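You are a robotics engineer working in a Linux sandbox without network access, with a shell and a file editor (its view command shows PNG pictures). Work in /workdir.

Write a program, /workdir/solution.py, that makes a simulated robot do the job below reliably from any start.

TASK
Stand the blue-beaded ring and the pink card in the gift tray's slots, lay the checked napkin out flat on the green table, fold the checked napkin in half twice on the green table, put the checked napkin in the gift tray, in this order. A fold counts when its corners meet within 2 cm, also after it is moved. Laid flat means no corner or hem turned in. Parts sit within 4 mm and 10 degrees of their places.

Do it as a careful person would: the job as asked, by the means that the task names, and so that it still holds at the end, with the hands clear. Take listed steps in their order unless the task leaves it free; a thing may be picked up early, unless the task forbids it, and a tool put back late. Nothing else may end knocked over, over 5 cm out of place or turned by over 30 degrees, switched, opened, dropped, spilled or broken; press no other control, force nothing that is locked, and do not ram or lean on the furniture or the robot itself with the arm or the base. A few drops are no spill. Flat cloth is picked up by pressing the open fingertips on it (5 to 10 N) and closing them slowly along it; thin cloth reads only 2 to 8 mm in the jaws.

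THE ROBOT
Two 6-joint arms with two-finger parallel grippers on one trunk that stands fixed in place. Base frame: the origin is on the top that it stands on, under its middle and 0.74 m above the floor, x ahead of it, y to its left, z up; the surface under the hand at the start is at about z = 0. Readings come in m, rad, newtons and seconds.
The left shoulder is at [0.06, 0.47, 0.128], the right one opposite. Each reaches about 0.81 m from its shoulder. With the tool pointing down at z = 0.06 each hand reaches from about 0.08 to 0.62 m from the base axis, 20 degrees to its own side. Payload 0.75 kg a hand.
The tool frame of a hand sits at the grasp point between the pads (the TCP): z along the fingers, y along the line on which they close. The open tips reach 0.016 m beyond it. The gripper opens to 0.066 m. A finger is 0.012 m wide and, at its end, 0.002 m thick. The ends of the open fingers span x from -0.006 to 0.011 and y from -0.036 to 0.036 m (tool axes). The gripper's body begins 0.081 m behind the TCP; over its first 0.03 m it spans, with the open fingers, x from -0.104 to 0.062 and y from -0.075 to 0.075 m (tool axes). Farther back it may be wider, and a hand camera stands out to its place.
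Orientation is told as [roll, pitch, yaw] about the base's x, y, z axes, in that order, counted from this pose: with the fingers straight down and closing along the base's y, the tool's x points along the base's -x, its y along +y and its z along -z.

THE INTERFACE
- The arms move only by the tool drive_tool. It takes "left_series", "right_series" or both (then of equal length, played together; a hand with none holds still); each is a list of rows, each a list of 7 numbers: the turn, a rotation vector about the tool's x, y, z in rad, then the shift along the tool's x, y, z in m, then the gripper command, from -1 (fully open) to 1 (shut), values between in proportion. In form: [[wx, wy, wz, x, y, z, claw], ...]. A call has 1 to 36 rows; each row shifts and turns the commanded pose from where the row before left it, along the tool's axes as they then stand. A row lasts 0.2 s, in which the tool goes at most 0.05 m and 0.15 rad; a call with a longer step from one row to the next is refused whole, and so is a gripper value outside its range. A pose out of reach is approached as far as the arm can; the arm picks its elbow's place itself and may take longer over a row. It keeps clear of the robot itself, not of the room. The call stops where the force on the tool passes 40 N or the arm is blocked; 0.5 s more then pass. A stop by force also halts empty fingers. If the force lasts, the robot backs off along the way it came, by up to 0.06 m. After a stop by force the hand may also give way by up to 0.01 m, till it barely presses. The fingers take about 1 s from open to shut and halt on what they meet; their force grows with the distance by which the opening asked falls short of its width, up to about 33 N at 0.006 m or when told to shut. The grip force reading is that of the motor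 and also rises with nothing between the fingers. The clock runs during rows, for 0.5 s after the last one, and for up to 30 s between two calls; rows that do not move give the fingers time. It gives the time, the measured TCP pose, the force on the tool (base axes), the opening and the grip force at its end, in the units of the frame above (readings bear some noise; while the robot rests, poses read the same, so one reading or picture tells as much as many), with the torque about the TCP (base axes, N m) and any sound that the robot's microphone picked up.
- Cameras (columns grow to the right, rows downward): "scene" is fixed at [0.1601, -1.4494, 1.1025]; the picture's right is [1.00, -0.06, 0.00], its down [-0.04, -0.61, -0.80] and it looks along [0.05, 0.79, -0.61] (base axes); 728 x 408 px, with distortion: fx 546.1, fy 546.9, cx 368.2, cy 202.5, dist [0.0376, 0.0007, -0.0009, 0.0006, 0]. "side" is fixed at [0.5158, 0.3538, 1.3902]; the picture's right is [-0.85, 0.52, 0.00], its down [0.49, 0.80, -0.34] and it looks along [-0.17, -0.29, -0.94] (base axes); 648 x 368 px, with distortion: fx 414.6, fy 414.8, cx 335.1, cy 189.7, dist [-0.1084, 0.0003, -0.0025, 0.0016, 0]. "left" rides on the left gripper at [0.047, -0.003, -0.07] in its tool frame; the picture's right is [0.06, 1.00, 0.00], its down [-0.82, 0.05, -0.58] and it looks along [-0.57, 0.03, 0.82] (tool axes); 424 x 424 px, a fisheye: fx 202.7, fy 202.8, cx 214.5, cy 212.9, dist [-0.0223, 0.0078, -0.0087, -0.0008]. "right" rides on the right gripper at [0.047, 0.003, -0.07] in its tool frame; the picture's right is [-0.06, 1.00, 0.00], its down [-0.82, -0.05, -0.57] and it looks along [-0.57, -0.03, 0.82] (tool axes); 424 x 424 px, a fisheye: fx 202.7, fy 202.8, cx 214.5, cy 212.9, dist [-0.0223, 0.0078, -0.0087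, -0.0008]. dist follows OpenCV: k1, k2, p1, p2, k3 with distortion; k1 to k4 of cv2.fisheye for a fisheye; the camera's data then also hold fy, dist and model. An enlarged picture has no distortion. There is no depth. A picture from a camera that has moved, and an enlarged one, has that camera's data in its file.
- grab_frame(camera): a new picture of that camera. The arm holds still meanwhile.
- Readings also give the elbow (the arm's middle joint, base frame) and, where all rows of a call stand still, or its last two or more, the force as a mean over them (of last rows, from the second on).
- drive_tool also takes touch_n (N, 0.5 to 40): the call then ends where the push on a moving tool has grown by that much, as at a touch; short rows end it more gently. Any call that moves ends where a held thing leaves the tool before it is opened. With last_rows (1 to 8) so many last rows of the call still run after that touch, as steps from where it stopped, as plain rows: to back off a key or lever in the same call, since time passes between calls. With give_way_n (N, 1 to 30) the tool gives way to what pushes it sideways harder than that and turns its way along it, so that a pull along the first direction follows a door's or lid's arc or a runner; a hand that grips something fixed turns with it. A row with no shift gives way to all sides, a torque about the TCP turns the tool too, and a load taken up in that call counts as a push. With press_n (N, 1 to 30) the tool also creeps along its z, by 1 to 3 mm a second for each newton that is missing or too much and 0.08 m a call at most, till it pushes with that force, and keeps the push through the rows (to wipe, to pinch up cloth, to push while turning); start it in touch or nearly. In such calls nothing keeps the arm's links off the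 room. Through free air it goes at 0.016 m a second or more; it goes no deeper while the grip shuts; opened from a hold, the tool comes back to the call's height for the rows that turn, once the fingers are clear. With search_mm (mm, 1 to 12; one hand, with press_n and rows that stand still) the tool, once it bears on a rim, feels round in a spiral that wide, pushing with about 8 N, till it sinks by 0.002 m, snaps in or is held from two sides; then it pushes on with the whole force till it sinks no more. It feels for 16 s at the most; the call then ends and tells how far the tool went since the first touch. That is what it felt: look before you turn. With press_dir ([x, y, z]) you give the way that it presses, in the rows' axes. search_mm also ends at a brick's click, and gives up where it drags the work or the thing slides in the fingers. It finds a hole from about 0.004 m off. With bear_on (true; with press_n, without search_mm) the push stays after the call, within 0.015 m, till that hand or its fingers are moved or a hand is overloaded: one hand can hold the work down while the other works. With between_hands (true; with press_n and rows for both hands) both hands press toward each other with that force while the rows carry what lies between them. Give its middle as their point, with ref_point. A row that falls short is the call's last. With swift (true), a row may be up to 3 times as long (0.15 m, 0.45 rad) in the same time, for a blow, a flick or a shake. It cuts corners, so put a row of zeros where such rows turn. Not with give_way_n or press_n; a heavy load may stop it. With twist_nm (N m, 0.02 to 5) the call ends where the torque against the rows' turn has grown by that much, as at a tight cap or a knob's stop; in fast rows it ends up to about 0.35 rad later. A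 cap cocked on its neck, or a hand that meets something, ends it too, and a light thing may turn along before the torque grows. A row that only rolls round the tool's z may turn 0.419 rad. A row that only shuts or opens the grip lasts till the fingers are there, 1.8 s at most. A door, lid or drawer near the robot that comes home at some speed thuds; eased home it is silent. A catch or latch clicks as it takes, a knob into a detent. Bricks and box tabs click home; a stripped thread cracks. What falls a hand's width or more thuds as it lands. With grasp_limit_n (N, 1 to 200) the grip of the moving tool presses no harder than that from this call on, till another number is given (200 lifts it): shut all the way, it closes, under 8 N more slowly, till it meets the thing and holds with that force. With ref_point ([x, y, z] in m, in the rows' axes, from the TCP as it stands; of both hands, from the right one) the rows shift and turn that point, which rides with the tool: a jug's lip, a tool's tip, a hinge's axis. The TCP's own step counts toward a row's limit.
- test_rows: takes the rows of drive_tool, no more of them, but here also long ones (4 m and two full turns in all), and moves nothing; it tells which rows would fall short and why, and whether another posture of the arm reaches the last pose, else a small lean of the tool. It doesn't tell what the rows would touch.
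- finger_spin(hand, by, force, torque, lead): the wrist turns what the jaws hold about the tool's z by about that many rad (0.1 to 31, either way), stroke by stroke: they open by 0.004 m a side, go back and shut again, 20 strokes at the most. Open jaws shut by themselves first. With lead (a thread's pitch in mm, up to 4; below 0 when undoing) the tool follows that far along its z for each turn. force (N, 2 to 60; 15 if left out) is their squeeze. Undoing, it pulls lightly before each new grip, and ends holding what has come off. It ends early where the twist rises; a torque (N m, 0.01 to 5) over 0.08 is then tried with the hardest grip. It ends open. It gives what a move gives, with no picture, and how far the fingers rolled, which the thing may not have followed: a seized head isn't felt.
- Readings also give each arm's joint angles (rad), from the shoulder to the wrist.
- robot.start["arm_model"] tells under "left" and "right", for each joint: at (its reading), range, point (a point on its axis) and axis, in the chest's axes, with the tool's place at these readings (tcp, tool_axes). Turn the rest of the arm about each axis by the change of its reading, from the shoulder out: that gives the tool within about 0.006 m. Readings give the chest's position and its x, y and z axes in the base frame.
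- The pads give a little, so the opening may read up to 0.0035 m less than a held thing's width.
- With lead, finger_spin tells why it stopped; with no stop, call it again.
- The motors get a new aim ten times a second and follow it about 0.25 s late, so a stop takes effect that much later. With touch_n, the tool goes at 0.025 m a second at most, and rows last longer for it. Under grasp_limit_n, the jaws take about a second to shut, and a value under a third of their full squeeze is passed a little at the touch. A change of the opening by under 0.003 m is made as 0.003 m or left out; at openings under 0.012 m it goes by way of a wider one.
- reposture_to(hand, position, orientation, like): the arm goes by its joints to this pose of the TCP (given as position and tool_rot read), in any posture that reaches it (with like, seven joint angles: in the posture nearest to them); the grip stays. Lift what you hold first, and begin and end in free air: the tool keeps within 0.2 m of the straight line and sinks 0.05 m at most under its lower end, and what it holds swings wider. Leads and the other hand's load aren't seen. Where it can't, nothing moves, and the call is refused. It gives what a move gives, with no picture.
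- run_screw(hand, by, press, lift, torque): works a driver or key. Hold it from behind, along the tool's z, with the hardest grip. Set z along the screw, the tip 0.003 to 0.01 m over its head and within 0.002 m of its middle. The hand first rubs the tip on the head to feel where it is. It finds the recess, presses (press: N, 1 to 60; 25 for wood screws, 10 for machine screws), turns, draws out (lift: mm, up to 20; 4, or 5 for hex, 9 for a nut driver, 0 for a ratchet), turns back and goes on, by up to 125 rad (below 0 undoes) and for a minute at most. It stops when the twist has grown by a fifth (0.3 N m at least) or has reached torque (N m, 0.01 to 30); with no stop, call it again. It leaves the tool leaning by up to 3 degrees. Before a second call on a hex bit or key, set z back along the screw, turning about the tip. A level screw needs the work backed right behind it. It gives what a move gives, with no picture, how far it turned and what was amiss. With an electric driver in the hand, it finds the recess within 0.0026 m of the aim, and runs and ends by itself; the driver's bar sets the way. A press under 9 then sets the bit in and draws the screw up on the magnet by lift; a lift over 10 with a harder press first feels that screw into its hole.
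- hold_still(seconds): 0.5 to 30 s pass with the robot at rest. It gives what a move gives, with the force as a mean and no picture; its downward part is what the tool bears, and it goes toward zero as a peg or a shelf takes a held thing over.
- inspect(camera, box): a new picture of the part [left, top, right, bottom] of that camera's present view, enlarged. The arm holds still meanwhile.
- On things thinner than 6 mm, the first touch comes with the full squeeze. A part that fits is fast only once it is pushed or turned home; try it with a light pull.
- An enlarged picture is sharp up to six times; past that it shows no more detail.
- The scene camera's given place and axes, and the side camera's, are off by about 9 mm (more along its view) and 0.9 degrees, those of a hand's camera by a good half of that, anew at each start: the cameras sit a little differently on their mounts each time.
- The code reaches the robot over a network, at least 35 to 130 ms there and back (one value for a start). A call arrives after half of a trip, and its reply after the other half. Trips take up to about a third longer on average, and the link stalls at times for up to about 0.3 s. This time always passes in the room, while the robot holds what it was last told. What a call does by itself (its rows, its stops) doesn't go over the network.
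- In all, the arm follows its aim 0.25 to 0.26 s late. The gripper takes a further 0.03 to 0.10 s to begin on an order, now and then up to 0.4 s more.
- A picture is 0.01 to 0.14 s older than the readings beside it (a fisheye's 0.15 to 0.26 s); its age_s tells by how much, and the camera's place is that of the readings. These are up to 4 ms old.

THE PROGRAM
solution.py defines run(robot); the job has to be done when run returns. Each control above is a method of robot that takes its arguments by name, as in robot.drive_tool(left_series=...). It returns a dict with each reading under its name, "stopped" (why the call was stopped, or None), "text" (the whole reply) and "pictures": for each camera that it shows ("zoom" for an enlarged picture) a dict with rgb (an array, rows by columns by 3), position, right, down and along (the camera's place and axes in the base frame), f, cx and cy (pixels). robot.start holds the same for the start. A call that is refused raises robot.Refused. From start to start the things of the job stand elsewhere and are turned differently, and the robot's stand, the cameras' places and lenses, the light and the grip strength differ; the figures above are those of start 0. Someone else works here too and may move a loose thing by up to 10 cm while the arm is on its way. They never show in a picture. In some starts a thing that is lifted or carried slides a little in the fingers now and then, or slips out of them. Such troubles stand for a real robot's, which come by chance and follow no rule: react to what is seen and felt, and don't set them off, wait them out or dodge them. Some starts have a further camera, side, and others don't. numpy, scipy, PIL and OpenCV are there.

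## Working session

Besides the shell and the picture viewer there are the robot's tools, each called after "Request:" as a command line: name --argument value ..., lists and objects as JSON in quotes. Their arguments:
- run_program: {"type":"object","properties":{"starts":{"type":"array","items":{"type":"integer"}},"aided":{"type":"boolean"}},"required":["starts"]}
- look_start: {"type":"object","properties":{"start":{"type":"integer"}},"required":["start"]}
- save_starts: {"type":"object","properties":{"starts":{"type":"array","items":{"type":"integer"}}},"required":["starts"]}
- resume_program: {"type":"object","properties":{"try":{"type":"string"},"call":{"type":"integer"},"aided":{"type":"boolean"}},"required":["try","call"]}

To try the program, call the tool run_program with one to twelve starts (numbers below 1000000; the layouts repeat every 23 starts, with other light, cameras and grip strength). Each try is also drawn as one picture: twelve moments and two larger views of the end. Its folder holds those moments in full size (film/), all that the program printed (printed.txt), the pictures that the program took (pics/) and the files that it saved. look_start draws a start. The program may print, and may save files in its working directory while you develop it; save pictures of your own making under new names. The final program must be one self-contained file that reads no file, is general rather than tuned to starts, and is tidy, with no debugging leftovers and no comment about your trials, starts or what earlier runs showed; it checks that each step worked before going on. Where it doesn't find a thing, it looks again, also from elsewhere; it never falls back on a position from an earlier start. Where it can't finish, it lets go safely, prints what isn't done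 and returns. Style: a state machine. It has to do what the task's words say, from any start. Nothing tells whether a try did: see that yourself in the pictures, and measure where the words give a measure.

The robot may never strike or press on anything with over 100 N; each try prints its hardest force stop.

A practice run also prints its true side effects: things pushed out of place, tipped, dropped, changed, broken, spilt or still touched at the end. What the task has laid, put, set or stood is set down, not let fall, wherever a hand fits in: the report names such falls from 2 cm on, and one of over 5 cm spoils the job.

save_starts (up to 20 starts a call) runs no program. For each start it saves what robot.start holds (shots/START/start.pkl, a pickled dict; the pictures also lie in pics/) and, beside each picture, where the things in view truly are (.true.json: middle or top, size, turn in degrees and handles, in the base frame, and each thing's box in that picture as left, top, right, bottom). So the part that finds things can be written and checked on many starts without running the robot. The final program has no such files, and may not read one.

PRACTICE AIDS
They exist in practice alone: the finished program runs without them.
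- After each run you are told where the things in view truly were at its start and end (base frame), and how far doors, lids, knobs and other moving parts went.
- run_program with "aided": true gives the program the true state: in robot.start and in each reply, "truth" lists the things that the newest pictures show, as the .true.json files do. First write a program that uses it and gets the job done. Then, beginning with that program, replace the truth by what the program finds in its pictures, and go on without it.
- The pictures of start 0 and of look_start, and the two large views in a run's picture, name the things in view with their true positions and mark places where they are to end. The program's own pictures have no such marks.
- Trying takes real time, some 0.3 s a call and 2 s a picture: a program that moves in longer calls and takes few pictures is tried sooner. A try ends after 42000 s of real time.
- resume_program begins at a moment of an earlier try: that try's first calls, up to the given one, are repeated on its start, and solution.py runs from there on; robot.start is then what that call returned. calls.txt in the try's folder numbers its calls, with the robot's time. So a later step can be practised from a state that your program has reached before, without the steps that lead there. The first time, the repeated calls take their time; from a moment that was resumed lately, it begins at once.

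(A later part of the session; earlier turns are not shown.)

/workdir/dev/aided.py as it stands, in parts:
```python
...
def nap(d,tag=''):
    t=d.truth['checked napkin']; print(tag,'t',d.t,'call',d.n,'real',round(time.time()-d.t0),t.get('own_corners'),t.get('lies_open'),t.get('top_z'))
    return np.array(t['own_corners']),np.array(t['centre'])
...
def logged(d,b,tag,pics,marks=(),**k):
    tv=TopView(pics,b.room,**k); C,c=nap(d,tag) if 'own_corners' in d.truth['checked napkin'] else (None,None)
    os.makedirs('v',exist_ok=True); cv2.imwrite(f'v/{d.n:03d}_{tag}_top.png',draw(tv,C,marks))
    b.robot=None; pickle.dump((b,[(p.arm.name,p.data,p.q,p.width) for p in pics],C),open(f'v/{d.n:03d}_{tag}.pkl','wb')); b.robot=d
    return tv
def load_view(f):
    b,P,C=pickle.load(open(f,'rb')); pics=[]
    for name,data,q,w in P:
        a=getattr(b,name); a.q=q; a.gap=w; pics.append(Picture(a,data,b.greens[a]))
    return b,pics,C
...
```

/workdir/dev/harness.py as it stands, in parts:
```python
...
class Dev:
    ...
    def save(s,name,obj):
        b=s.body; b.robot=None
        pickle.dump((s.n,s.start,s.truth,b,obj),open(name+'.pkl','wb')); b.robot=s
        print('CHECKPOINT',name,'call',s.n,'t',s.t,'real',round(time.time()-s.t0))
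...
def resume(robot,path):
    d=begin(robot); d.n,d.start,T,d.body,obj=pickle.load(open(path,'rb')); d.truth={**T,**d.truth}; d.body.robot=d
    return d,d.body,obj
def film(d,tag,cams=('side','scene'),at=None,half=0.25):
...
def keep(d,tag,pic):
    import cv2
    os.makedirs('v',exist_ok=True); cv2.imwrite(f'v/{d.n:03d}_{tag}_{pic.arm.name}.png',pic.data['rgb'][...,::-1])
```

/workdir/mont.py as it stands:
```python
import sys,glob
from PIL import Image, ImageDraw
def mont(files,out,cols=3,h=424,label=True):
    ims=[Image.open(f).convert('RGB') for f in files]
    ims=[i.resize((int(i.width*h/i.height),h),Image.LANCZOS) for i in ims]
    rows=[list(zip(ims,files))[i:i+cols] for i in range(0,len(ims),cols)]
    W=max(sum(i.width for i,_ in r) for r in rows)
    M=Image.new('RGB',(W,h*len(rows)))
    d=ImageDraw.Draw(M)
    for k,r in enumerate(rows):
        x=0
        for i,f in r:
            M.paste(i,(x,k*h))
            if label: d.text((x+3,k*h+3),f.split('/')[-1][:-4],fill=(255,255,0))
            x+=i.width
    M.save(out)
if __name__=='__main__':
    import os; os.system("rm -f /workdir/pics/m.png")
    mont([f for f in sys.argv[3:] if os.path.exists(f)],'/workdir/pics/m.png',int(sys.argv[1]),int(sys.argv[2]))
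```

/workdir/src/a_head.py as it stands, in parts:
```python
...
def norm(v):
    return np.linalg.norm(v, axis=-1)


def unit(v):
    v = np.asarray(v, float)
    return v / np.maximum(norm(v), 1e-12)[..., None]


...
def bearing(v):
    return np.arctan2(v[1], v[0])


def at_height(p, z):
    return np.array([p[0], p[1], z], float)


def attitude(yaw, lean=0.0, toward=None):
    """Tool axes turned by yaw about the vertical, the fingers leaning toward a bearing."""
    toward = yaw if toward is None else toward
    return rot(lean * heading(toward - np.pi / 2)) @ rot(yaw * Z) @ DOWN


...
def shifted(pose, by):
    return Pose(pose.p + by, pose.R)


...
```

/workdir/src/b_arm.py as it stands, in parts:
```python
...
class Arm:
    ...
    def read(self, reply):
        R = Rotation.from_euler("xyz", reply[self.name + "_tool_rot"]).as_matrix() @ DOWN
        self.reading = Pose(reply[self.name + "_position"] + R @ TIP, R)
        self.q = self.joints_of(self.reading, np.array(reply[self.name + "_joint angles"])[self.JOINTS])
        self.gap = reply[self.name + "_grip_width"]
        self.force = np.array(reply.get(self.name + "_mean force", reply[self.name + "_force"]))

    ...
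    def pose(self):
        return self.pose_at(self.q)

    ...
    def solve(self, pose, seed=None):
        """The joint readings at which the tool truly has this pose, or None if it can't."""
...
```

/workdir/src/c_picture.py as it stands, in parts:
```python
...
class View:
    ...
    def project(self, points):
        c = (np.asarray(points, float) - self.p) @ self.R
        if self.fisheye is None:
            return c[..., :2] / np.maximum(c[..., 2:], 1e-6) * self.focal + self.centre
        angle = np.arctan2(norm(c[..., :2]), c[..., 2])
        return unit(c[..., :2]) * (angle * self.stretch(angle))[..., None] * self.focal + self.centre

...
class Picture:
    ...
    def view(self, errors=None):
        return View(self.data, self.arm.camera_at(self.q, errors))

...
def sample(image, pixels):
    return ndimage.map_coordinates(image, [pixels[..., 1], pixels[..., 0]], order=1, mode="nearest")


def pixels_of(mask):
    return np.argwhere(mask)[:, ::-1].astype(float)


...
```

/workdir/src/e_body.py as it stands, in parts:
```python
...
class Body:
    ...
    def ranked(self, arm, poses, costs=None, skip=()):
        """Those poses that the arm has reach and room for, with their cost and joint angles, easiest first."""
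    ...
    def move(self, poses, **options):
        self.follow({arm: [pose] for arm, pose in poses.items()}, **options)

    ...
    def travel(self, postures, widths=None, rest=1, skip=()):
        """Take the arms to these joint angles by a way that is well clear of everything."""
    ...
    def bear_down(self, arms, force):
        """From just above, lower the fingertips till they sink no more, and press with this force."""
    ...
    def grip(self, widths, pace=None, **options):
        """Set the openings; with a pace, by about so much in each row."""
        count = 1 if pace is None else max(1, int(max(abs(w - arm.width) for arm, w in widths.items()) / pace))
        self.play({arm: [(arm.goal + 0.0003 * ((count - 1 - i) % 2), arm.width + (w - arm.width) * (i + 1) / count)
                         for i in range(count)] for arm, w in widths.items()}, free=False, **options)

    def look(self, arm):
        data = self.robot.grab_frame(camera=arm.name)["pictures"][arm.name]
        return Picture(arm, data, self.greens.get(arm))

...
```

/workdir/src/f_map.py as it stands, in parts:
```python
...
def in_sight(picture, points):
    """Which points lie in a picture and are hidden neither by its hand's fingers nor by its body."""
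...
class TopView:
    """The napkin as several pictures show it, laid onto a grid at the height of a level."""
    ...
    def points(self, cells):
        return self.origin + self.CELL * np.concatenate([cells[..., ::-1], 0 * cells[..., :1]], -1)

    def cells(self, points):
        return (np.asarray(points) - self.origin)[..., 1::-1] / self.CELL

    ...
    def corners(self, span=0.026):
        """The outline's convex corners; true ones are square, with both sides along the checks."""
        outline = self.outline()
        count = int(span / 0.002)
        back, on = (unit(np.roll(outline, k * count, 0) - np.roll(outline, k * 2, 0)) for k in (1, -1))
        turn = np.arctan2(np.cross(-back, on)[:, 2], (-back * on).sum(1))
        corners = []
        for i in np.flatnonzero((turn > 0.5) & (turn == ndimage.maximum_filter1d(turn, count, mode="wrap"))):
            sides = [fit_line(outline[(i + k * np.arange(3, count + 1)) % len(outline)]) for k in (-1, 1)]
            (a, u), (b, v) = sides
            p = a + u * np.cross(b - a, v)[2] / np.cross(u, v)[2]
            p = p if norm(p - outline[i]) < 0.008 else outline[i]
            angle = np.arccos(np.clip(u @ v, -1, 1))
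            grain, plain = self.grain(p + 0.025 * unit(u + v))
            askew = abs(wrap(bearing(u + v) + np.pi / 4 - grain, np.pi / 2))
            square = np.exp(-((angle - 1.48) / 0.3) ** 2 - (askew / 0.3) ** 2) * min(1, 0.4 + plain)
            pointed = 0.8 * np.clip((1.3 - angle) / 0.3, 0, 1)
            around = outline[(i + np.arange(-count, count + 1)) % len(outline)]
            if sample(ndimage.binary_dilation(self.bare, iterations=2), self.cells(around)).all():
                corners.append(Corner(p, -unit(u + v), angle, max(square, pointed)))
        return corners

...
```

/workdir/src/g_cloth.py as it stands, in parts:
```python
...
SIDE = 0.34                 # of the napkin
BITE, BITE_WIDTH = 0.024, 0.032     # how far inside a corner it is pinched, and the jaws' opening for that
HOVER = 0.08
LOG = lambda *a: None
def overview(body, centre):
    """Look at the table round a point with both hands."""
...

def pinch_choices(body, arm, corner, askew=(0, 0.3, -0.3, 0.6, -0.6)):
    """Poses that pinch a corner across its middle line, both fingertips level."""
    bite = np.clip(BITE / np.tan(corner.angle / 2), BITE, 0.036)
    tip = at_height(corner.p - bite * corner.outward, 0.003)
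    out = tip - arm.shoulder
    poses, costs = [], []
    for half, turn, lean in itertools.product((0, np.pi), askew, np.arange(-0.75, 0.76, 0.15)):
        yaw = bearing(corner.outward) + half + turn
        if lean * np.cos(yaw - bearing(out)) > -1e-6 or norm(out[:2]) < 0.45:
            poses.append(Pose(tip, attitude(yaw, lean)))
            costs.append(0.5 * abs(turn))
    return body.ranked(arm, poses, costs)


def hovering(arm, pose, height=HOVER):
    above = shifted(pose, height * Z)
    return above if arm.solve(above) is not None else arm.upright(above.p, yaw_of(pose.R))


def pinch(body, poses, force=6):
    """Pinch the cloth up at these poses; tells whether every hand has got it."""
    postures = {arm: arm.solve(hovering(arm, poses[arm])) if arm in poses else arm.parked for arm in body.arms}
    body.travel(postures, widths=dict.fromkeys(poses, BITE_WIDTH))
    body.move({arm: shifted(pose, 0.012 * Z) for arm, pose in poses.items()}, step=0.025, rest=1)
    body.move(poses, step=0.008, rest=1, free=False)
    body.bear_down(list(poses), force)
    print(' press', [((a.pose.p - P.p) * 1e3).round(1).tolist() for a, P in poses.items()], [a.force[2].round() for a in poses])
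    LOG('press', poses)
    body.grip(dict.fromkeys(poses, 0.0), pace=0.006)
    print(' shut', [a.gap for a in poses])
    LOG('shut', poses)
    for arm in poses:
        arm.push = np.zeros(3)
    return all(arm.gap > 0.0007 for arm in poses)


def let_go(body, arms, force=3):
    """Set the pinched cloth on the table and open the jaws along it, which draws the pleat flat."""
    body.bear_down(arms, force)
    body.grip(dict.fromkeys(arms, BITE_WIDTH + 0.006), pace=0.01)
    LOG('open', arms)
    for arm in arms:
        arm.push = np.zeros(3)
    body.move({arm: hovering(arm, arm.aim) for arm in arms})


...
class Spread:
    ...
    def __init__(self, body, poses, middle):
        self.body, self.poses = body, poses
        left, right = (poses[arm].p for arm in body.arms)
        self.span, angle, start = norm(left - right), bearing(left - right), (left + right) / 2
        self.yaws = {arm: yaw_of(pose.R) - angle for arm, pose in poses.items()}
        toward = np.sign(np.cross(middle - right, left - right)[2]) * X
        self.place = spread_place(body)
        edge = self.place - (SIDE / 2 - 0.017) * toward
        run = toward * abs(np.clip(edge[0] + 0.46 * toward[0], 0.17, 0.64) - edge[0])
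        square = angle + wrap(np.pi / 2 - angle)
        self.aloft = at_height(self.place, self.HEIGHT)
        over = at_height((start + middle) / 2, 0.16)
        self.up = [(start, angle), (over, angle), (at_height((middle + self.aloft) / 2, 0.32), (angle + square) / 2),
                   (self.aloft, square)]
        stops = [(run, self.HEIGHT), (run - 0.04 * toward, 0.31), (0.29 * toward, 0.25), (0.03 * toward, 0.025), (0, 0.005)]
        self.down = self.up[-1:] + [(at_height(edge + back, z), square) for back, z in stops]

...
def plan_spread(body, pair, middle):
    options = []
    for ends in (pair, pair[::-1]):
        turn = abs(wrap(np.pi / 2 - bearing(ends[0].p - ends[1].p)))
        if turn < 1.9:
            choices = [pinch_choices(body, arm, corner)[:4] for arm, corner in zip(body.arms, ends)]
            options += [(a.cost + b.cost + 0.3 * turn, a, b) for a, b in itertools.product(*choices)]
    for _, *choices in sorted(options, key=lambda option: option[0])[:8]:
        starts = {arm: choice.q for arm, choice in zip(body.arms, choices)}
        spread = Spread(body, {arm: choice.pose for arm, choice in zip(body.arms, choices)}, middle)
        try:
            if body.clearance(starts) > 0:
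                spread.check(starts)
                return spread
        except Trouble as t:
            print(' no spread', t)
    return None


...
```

View /workdir/pics/m.png

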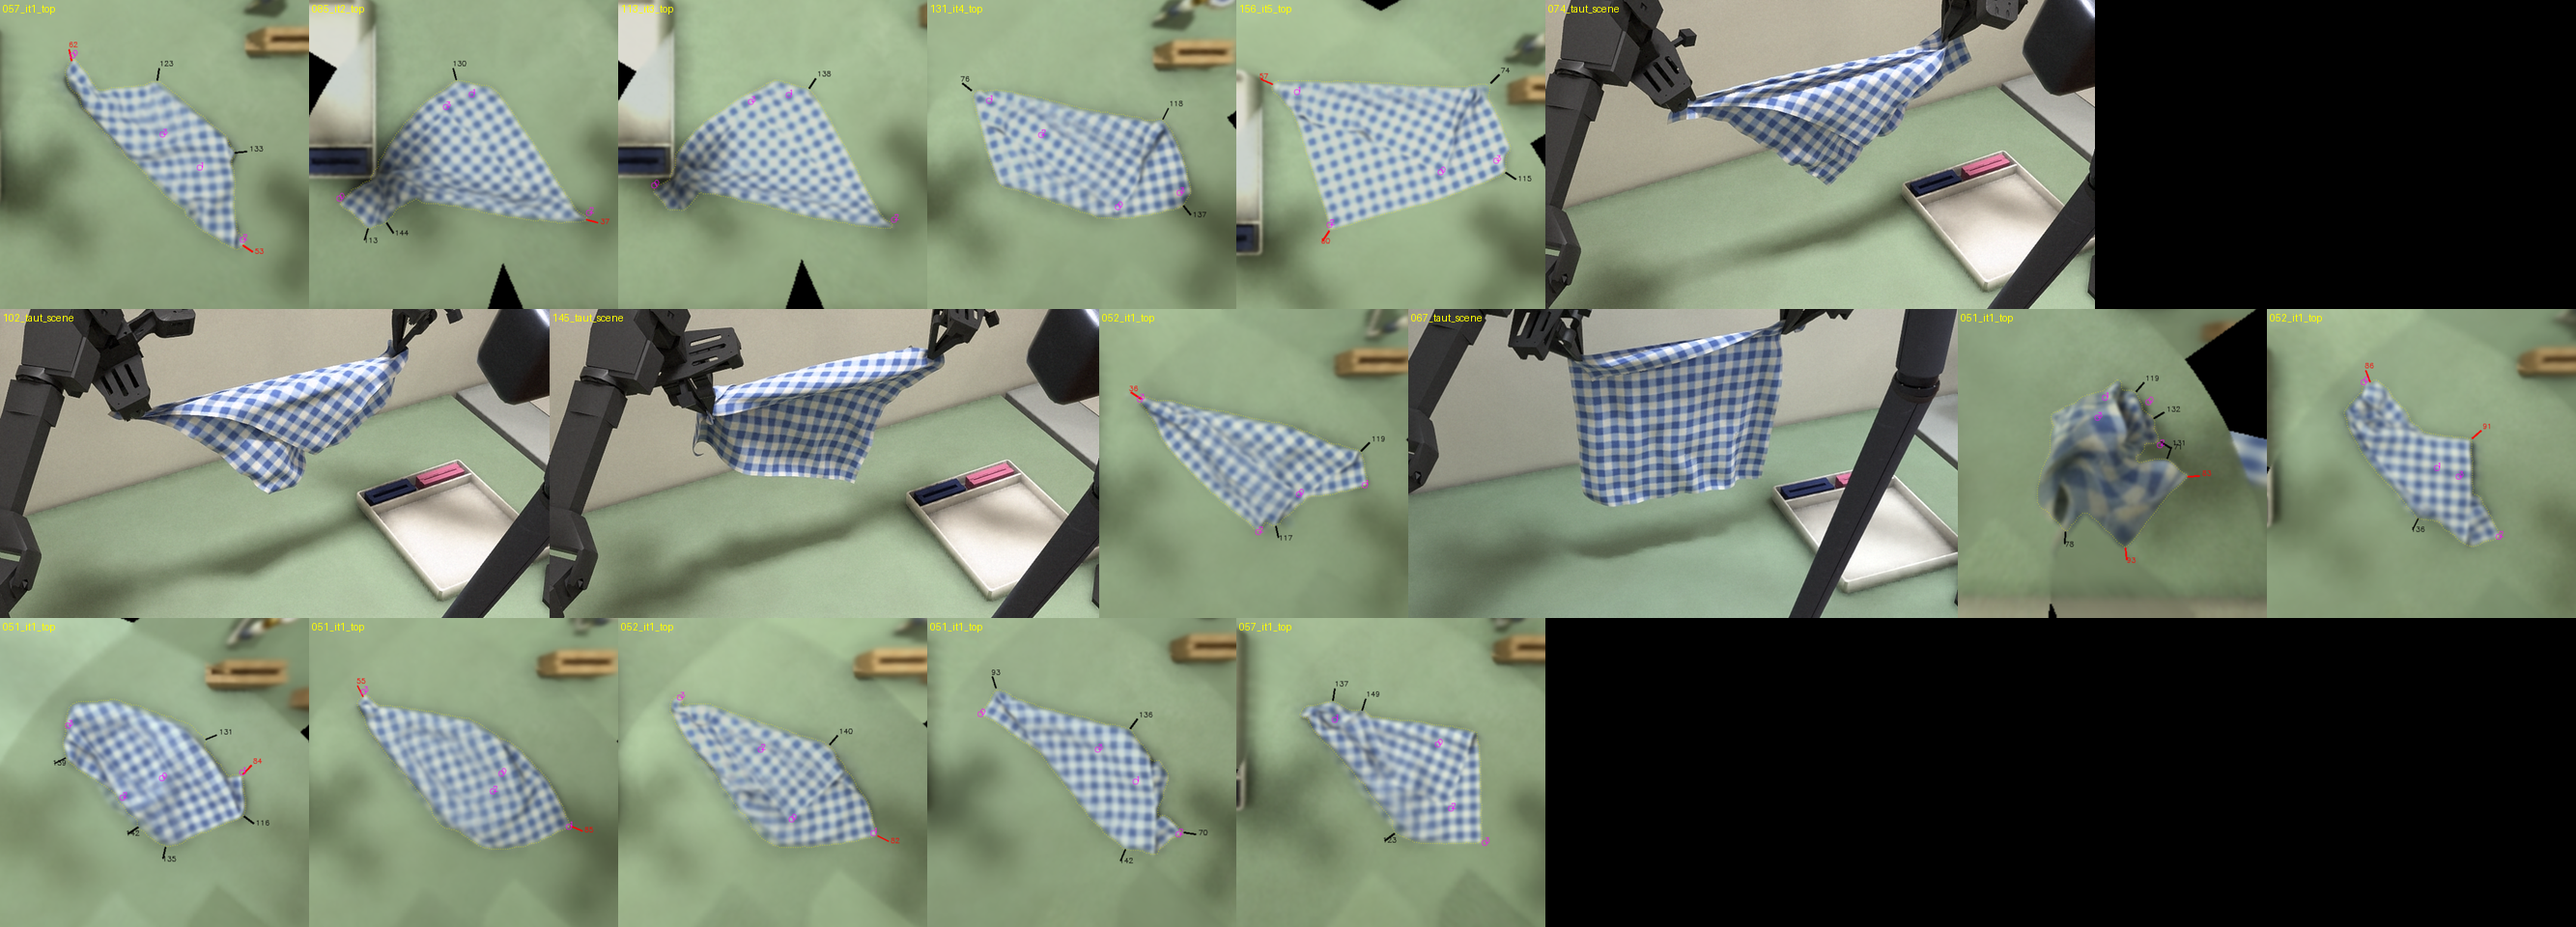

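```bash
cd /workdir && python3 - <<'EOF'
s=open('src/f_map.py').read()
s=s.replace("if sample(ndimage.binary_dilation(self.bare, iterations=2), self.cells(around)).all():","if sample(ndimage.binary_dilation(self.bare, iterations=3) * 1.0, self.cells(around)).min() > 0.5:")
open('src/f_map.py','w').write(s)
s=open('src/g_cloth.py').read()
a=s.index('def pinch_choices'); b=s.index('def hovering')
s=s[:a]+'''Grip = namedtuple("Grip", "p across")       # where to pinch, and the bearing along which the jaws close


def pinch_choices(body, arm, grip, askew=(0, 0.25, -0.25, 0.5, -0.5)):
    """Poses for a grip that have both fingertips level."""
    tip = at_height(grip.p, 0.005)
    out = tip - arm.shoulder
    poses, costs = [], []
    for half, turn, lean in itertools.product((0.5, -0.5), askew, np.arange(-0.75, 0.76, 0.15)):
        yaw = grip.across + half * np.pi + turn
        if lean * np.cos(yaw - bearing(out)) > -1e-6 or norm(out[:2]) < 0.45:
            poses.append(Pose(tip, attitude(yaw, lean)))
            costs.append(1.0 * abs(turn))
    return body.ranked(arm, poses, costs)


def hem_grips(a, b, middle, insets=(0.012, 0.012)):
    """Grips across a hem, next to its ends a and b."""
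    along = unit(b - a)
    inward = np.cross(Z, along) * np.sign(np.cross(along, middle - a)[2])
    return [Grip(end + sign * inset * along + (BITE_WIDTH / 2 + 0.005) * inward, bearing(inward))
            for end, sign, inset in zip((a, b), (1, -1), insets)]


'''+s[b:]
a=s.index('def pinch(body'); b=s.index('def let_go')
s=s[:a]+'''def holding(arms):
    return all(arm.gap > 0.0007 for arm in arms)


def pinch(body, poses, force=4):
    """Pinch the cloth up at these poses; tells whether every hand has got it."""
    postures = {arm: arm.solve(hovering(arm, poses[arm])) if arm in poses else arm.parked for arm in body.arms}
    body.travel(postures, widths=dict.fromkeys(poses, BITE_WIDTH))
    body.move({arm: shifted(pose, 0.01 * Z) for arm, pose in poses.items()}, step=0.025, rest=1)
    body.move(poses, step=0.008, rest=1, free=False)
    body.bear_down(list(poses), force)
    print(' press', [((a.pose.p - P.p) * 1e3).round(1).tolist() for a, P in poses.items()], [a.force[2].round() for a in poses])
    LOG('press', poses)
    body.grip(dict.fromkeys(poses, 0.0), pace=0.005)
    gaps = [a.gap for a in poses]
    LOG('shut', poses)
    for arm in poses:
        arm.push = np.zeros(3)
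    try:
        body.move({arm: shifted(arm.aim, 0.018 * Z) for arm in poses}, step=0.003, free=False)
    except Stopped:
        print(' LOST')
    print(' shut', gaps, [a.gap for a in poses])
    return holding(poses)


'''+s[b:]
s=s.replace("self.up = [(start, angle), (over","self.up = [(start + 0.02 * Z, angle), (over")
s=s.replace('''            choices = [pinch_choices(body, arm, corner)[:4] for arm, corner in zip(body.arms, ends)]''','''            choices = [pinch_choices(body, arm, grip)[:4] for arm, grip in zip(body.arms, ends)]''')
s=s.replace("BITE, BITE_WIDTH = 0.024, 0.032 ","BITE, BITE_WIDTH = 0.028, 0.036 ")
open('src/g_cloth.py','w').write(s)
EOF
cat > solution.py <<'EOF'
import sys; sys.path.insert(0,'/workdir/dev')
from aided import *
import g_cloth
@guarded
def run(robot):
    d,b,(area,centre)=resume(robot,'/workdir/runs/009_start6/it2.pkl'); L,R=b.arms
    def log(tag,arms):
        for a in arms: keep(d,tag,b.look(a))
        if tag=='taut': film(d,tag,cams=('scene',),at=[0.38,0,0.22])
    g_cloth.LOG=log
    tv=logged(d,b,'a',[b.look(a) for a in b.arms])
    for it in range(2):
        cs=sorted([c for c in tv.corners() if c.angle<1.9],key=lambda c:c.p[0]); cs=cs[:2] if it==0 else cs[-2:]
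        print([(c.p,c.angle) for c in cs])
        plan=plan_spread(b,hem_grips(cs[0].p,cs[1].p,centre),centre)
        if not pinch(b,plan.poses): return
        print('span',plan.run()); let_go(b,b.arms)
        tv=logged(d,b,f'it{it}',overview(b,centre)); centre=tv.cloth.mean(0); print('area',tv.area)
        d.save(f'it{it}',(tv.area,centre))
EOF
```

```text
(no output)
```

Request:
resume_program --try "009_start6" --call 77 --aided true

```text
start 6: the program ran to its end; ended at 141 s after 15 calls; force stops 0; side effects: gift napkin is still touched; picture: runs/010_start6/film.png
truly, at the start (base frame, m): blue-beaded ring middle [0.127, 0.292, 0.038], turned 159.0 degrees; pink card middle [0.236, 0.428, 0.038], turned -68.0 degrees; checked napkin middle [0.408, 0.293, 0.024], its own corners [[0.302, 0.297, 0.009], [0.389, 0.221, 0.001], [0.391, 0.221, 0.019], [0.433, 0.418, 0.003]], 19% lying open; green table top [0.33, 0.005, 0.0], turned -90.0 degrees; gift tray top [0.305, -0.33, 0.005], turned -90.0 degrees; card stand middle [0.237, 0.429, 0.013], turned -68.0 degrees; ring block middle [0.21, 0.275, 0.015], turned -90.0 degrees; gift tray middle [0.33, -0.33, 0.016], turned -90.0 degrees
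truly, at the end (base frame, m): blue-beaded ring middle [0.127, 0.292, 0.038], turned 159.0 degrees; pink card middle [0.236, 0.428, 0.038], turned -68.0 degrees; checked napkin middle [0.423, 0.003, 0.002], its own corners [[0.474, 0.158, 0.002], [0.288, 0.163, 0.001], [0.274, -0.162, 0.001], [0.481, -0.171, 0.001]], 77% lying open; green table top [0.33, 0.005, 0.0], turned -90.0 degrees; gift tray top [0.305, -0.33, 0.005], turned -90.0 degrees; ring block middle [0.21, 0.275, 0.015], turned -90.0 degrees; gift tray middle [0.33, -0.33, 0.016], turned -90.0 degrees; card stand middle [0.237, 0.429, 0.013], turned -68.0 degrees
```

```bash
cd /workdir; cat runs/010_start6/out.txt | cut -c1-250; python3 mont.py 4 424 runs/010_start6/v/*{press,shut}*.png
```

```text
a t 125.3 call 79 real 3 [[0.481, 0.156, 0.002], [0.283, 0.176, 0.001], [0.275, -0.164, 0.001], [0.489, -0.173, 0.001]] 0.79 0.014
[(array([ 0.2734, -0.1646,  0.002 ]), np.float64(1.5737002029564175)), (array([0.2774, 0.1797, 0.002 ]), np.float64(1.4786001589141784))]
 press [[1.5, -0.1, -1.7], [-0.7, -0.6, -1.2]] [np.float64(12.0), np.float64(16.0)]
   !! 90 ['stopped in row 4 (right hand): the held thing left the tool; the commanded pose is now the measured one']
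 LOST
 shut [0.0031, 0.002] [0.0022, 0.0]
```

View /workdir/pics/m.png

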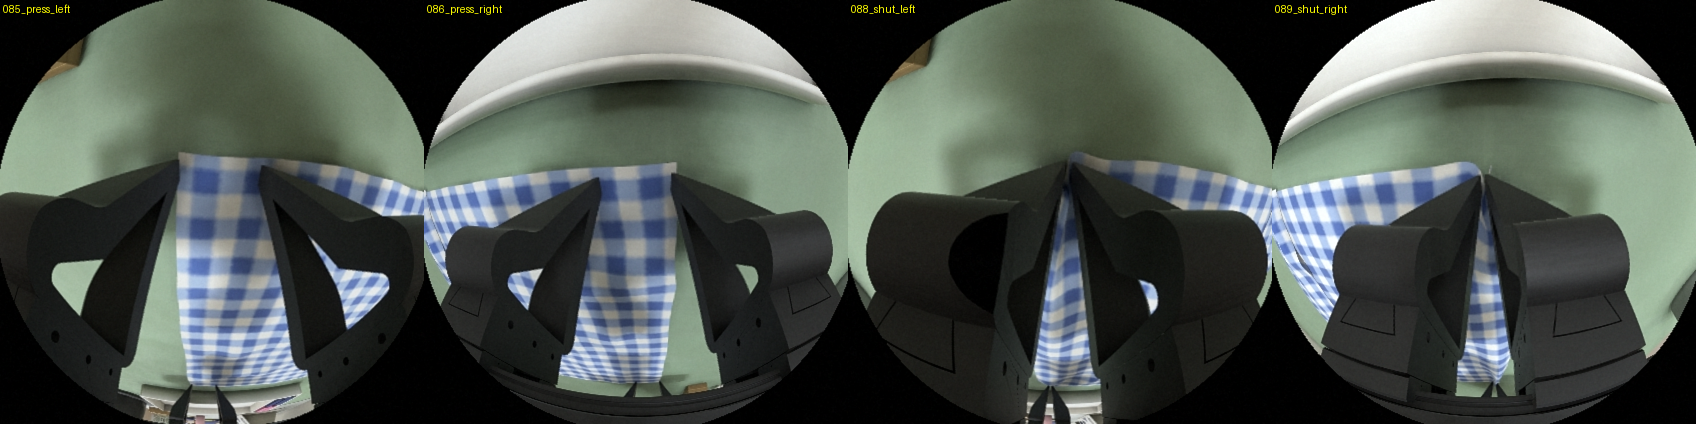

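```bash
cd /workdir && cat > solution.py <<'EOF'
import sys; sys.path.insert(0,'/workdir/dev')
from aided import *
import g_cloth
@guarded
def run(robot):
    d,b,(area,centre)=resume(robot,'/workdir/runs/009_start6/it2.pkl'); L,R=b.arms
    def log(tag,arms):
        if tag!='press':
            for a in arms: keep(d,tag,b.look(a))
    g_cloth.LOG=log
    # (kind, width, margin from hem, force)
    for k,(kind,w,m,f) in enumerate([('hem',0.05,0.012,4),('diag',0.05,0.006,4),('hem',0.036,0.014,4),('side',0.05,0.008,4),('hem',0.064,0.008,4),('diag',0.036,0.008,4),('hem',0.05,0.012,1)]):
        C=nap(d)[0]; g_cloth.BITE_WIDTH=w; poses={}
        for a,c,e in((L,C[1],C[2]),(R,C[2],C[1])):
            u=unit(at_height(e-c,0)); n=np.cross(Z,u)*np.sign(np.cross(u,centre-c)[2])
            g={'hem':Grip(c+0.014*u+(w/2+m)*n,bearing(n)),'side':Grip(c+0.014*n+(w/2+m)*u,bearing(u)),'diag':Grip(c+(w/2+0.006+m)*unit(u+n),bearing(u-n))}[kind]
            poses[a]=pinch_choices(b,a,g)[0].pose
        print('TRIAL',k,kind,w,m,f)
        pinch(b,poses,f)
        try:
            b.move({a:shifted(poses[a],0.06*Z) for a in poses},step=0.02); print(' up',[a.gap for a in poses]); film(d,f'up{k}',cams=('scene',),at=[0.3,0,0.03],half=0.17)
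        except Stopped: print(' lost later',[a.gap for a in poses])
        try: b.move(poses,step=0.02,free=False); let_go(b,b.arms)
        except Stopped: b.grip(dict.fromkeys(b.arms,w)); b.move({a:hovering(a,a.aim) for a in b.arms})
        for a in b.arms: keep(d,'after',b.look(a))
EOF
```

```text
(no output)
```

Request:
resume_program --try "009_start6" --call 77 --aided true

```text
start 6: the program ran to its end; ended at 175 s after 43 calls; force stops 0; side effects: none; picture: runs/011_start6/film.png
truly, at the start (base frame, m): blue-beaded ring middle [0.127, 0.292, 0.038], turned 159.0 degrees; pink card middle [0.236, 0.428, 0.038], turned -68.0 degrees; checked napkin middle [0.408, 0.293, 0.024], its own corners [[0.302, 0.297, 0.009], [0.389, 0.221, 0.001], [0.391, 0.221, 0.019], [0.433, 0.418, 0.003]], 19% lying open; green table top [0.33, 0.005, 0.0], turned -90.0 degrees; gift tray top [0.305, -0.33, 0.005], turned -90.0 degrees; card stand middle [0.237, 0.429, 0.013], turned -68.0 degrees; ring block middle [0.21, 0.275, 0.015], turned -90.0 degrees; gift tray middle [0.33, -0.33, 0.016], turned -90.0 degrees
truly, at the end (base frame, m): blue-beaded ring middle [0.127, 0.292, 0.038], turned 159.0 degrees; pink card middle [0.236, 0.428, 0.038], turned -68.0 degrees; checked napkin middle [0.379, -0.013, 0.003], its own corners [[0.444, 0.132, 0.002], [0.269, 0.126, 0.001], [0.254, -0.156, 0.011], [0.391, -0.184, 0.001]], 61% lying open; green table top [0.33, 0.005, 0.0], turned -90.0 degrees; gift tray top [0.305, -0.33, 0.005], turned -90.0 degrees; ring block middle [0.21, 0.275, 0.015], turned -90.0 degrees; gift tray middle [0.33, -0.33, 0.016], turned -90.0 degrees; card stand middle [0.237, 0.429, 0.013], turned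 -68.0 degrees
```

```bash
cd /workdir; cat runs/011_start6/out.txt | sed 's/np.float64//g' | cut -c1-170; python3 mont.py 4 360 runs/011_start6/v/*up*.png
```

```text
 t 125.3 call 77 real 0 [[0.481, 0.156, 0.002], [0.283, 0.176, 0.001], [0.275, -0.164, 0.001], [0.489, -0.173, 0.001]] 0.79 0.014
TRIAL 0 hem 0.05 0.012 4
 press [[0.9, -0.0, -1.7], [-0.9, -0.3, -1.0]] [(15.0), (13.0)]
 shut [0.0024, 0.0024] [0.0022, 0.0024]
 up [0.0022, 0.0024]
 t 148.9 call 98 real 140 [[0.466, 0.138, 0.002], [0.274, 0.175, 0.001], [0.269, -0.163, 0.002], [0.42, -0.186, 0.001]] 0.68 0.027
TRIAL 1 diag 0.05 0.006 4
 press [[-0.4, 1.0, -1.5], [-0.5, 0.3, -0.2]] [(10.0), (10.0)]
 shut [0.0039, 0.0031] [0.0019, 0.0027]
 up [0.0019, 0.0027]
 t 171.8 call 119 real 312 [[0.444, 0.132, 0.002], [0.269, 0.126, 0.001], [0.254, -0.156, 0.011], [0.391, -0.184, 0.001]] 0.61 0.025
TRIAL 2 hem 0.036 0.014 4
Traceback (most recent call last):
  File "/workdir/dev/aided.py", line 52, in run
    try: go(robot)
         ~~^^^^^^^
  File "solution.py", line 19, in run
    pinch(b,poses,f)
    ~~~~~^^^^^^^^^^^
  File "/workdir/src/g_cloth.py", line 64, in pinch
    body.move({arm: shifted(pose, 0.01 * Z) for arm, pose in poses.items()}, step=0.025, rest=1)
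    ~~~~~~~~~^^^^^^^^^^^^^^^^^^^^^^^^^^^^^^^^^^^^^^^^^^^^^^^^^^^^^^^^^^^^^^^^^^^^^^^^^^^^^^^^^^^
  File "/workdir/src/e_body.py", line 129, in move
    self.follow({arm: [pose] for arm, pose in poses.items()}, **options)
    ~~~~~~~~~~~^^^^^^^^^^^^^^^^^^^^^^^^^^^^^^^^^^^^^^^^^^^^^^^^^^^^^^^^^
  File "/workdir/src/e_body.py", line 126, in follow
    self.run(self.plan(paths, {arm: arm.goal for arm in paths}, step, skip), **options)
             ~~~~~~~~~^^^^^^^^^^^^^^^^^^^^^^^^^^^^^^^^^^^^^^^^^^^^^^^^^^^^^
  File "/workdir/src/e_body.py", line 118, in plan
    raise Trouble(f"no way through {[pose.p.round(2).tolist() for pose in poses.values()]}")
a_head.Trouble: no way through [[0.3, 0.11, 0.07], [0.29, -0.15, 0.07]]
```

View /workdir/pics/m.png

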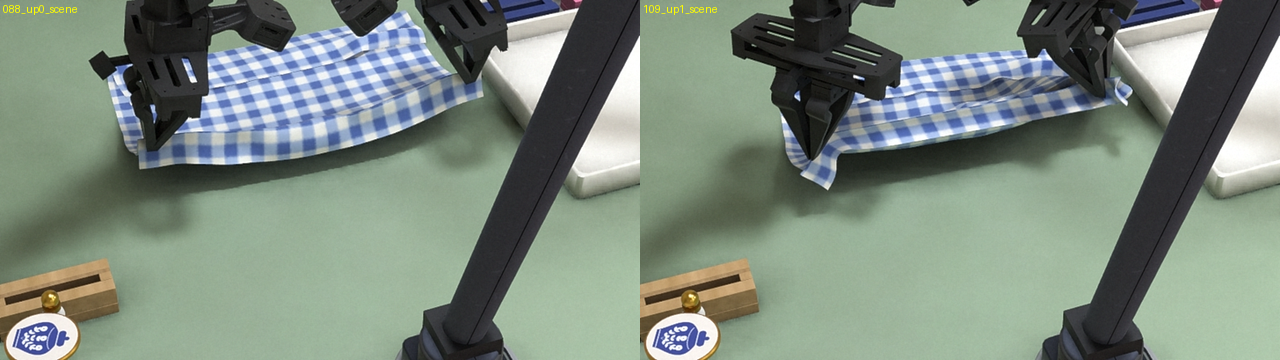

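```bash
cd /workdir && python3 mont.py 6 330 runs/011_start6/v/*{_shut,_open,_after}_*.png; python3 - <<'EOF'
import glob,sys
sys.path.insert(0,'/workdir')
from mont import mont
mont(sorted(f for f in glob.glob('/workdir/runs/011_start6/v/*.png') if 'up' not in f),'/workdir/pics/m.png',6,330)
EOF
```

```text
(no output)
```

View /workdir/pics/m.png

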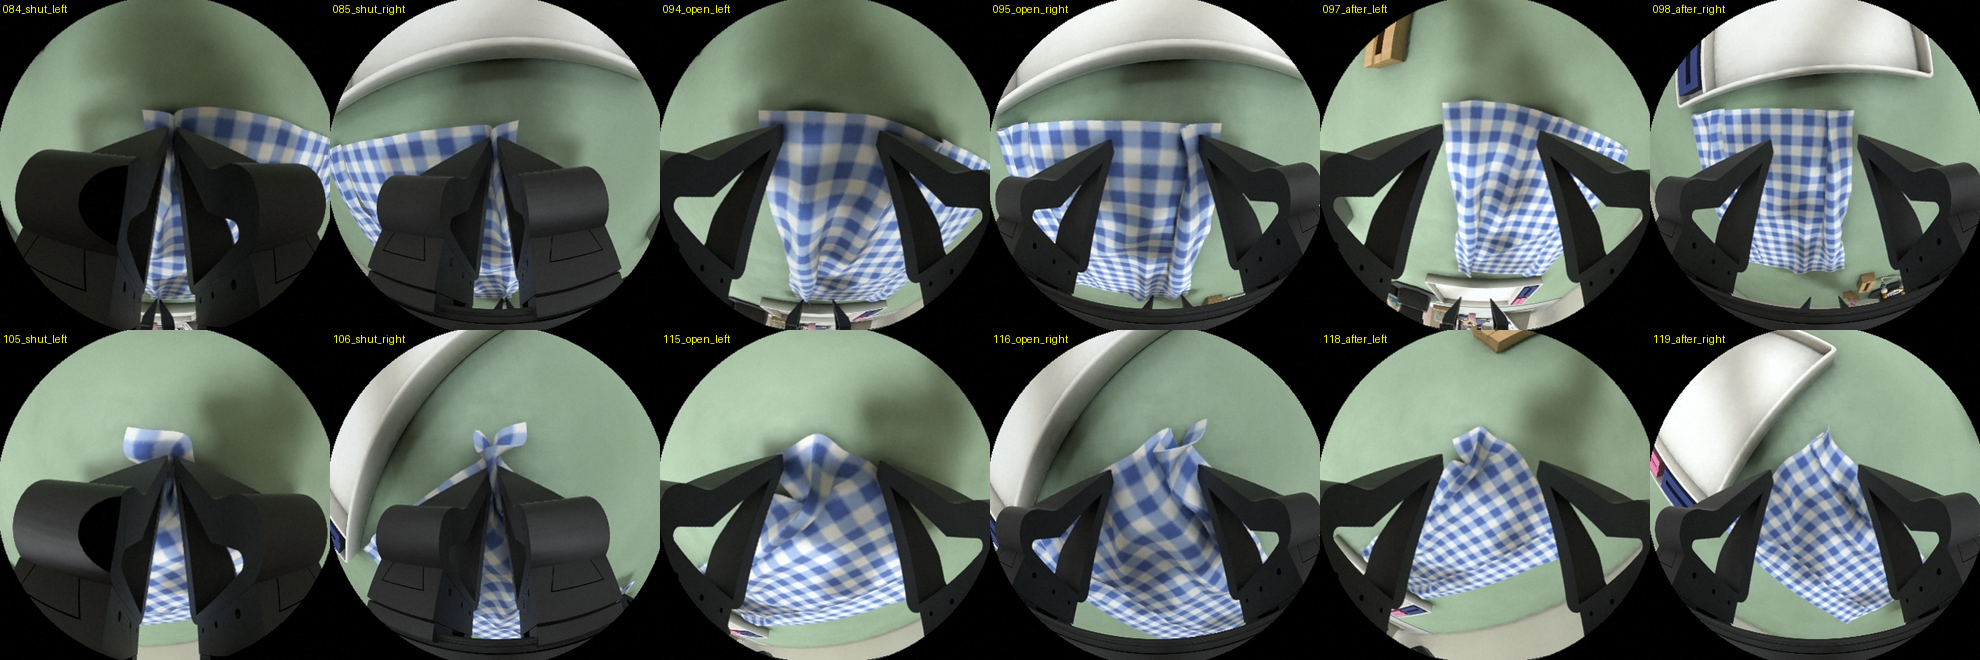

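```bash
cd /workdir && cat > dev/t_col.py <<'EOF'
import sys; sys.path[:0]=['/workdir/dev']
from aided import *
ims=[]
for f in sys.argv[1:]:
    b,pics,C=load_view(f); tv=TopView(pics,b.room)
    for p in pics:
        v=p.view(); pts=tv.points(pixels_of(ndimage.binary_erosion(tv.mask,iterations=6))); pts=pts[in_sight(p,pts)]; u=v.project(pts)
        r,bl=sample(p.red,u),sample(p.blue,u); lo,hi=bl<np.percentile(bl,15),bl>np.percentile(bl,85)
        print(f[-20:],p.arm.name[0],'white %.2f %.2f blue %.2f %.2f'%(r[lo].mean(),bl[lo].mean(),r[hi].mean(),bl[hi].mean()),'mag %.2f %.2f'%tuple((0.76*r+0.65*bl)[k].mean() for k in(lo,hi)), 'p2 %.2f'%np.percentile(0.76*r+0.65*bl,2))
    ims.append(np.clip((0.76*pics[0].red+0.65*pics[0].blue)/0.25*200+30,0,255).astype(np.uint8))
cv2.imwrite('/workdir/pics/m.png',np.hstack(ims[:4]))
EOF
python3 dev/t_col.py runs/009_start6/v/077*.pkl runs/009_start{1,3,4,9,10,14,16}/v/*it1.pkl
```

```text
start6/v/077_it2.pkl l white 0.09 0.20 blue -0.07 0.50 mag 0.20 0.27 p2 0.19
start6/v/077_it2.pkl r white 0.10 0.20 blue -0.07 0.52 mag 0.21 0.29 p2 0.20
start1/v/051_it1.pkl l white 0.12 0.15 blue -0.08 0.57 mag 0.19 0.31 p2 0.16
start1/v/051_it1.pkl r white 0.00 -0.05 blue 0.01 0.36 mag -0.03 0.24 p2 -0.04
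start3/v/057_it1.pkl l white 0.10 0.21 blue -0.07 0.51 mag 0.21 0.28 p2 0.21
start3/v/057_it1.pkl r white 0.08 0.22 blue -0.06 0.50 mag 0.20 0.28 p2 0.19
start4/v/051_it1.pkl l white 0.07 0.25 blue -0.05 0.57 mag 0.21 0.33 p2 0.20
start4/v/051_it1.pkl r white 0.08 0.22 blue -0.05 0.53 mag 0.21 0.30 p2 0.20
start9/v/051_it1.pkl l white 0.09 0.21 blue -0.07 0.51 mag 0.21 0.28 p2 0.20
start9/v/051_it1.pkl r white 0.09 0.22 blue -0.05 0.49 mag 0.21 0.28 p2 0.20
tart10/v/052_it1.pkl l white 0.09 0.22 blue -0.07 0.53 mag 0.21 0.29 p2 0.20
tart10/v/052_it1.pkl r white 0.10 0.20 blue -0.04 0.47 mag 0.20 0.28 p2 0.17
tart14/v/051_it1.pkl l white 0.07 0.23 blue -0.05 0.51 mag 0.20 0.29 p2 0.19
tart14/v/051_it1.pkl r white 0.08 0.24 blue -0.04 0.50 mag 0.21 0.30 p2 0.20
tart16/v/057_it1.pkl l white 0.09 0.21 blue -0.06 0.53 mag 0.21 0.30 p2 0.20
tart16/v/057_it1.pkl r white 0.08 0.23 blue -0.03 0.49 mag 0.21 0.29 p2 0.20
```

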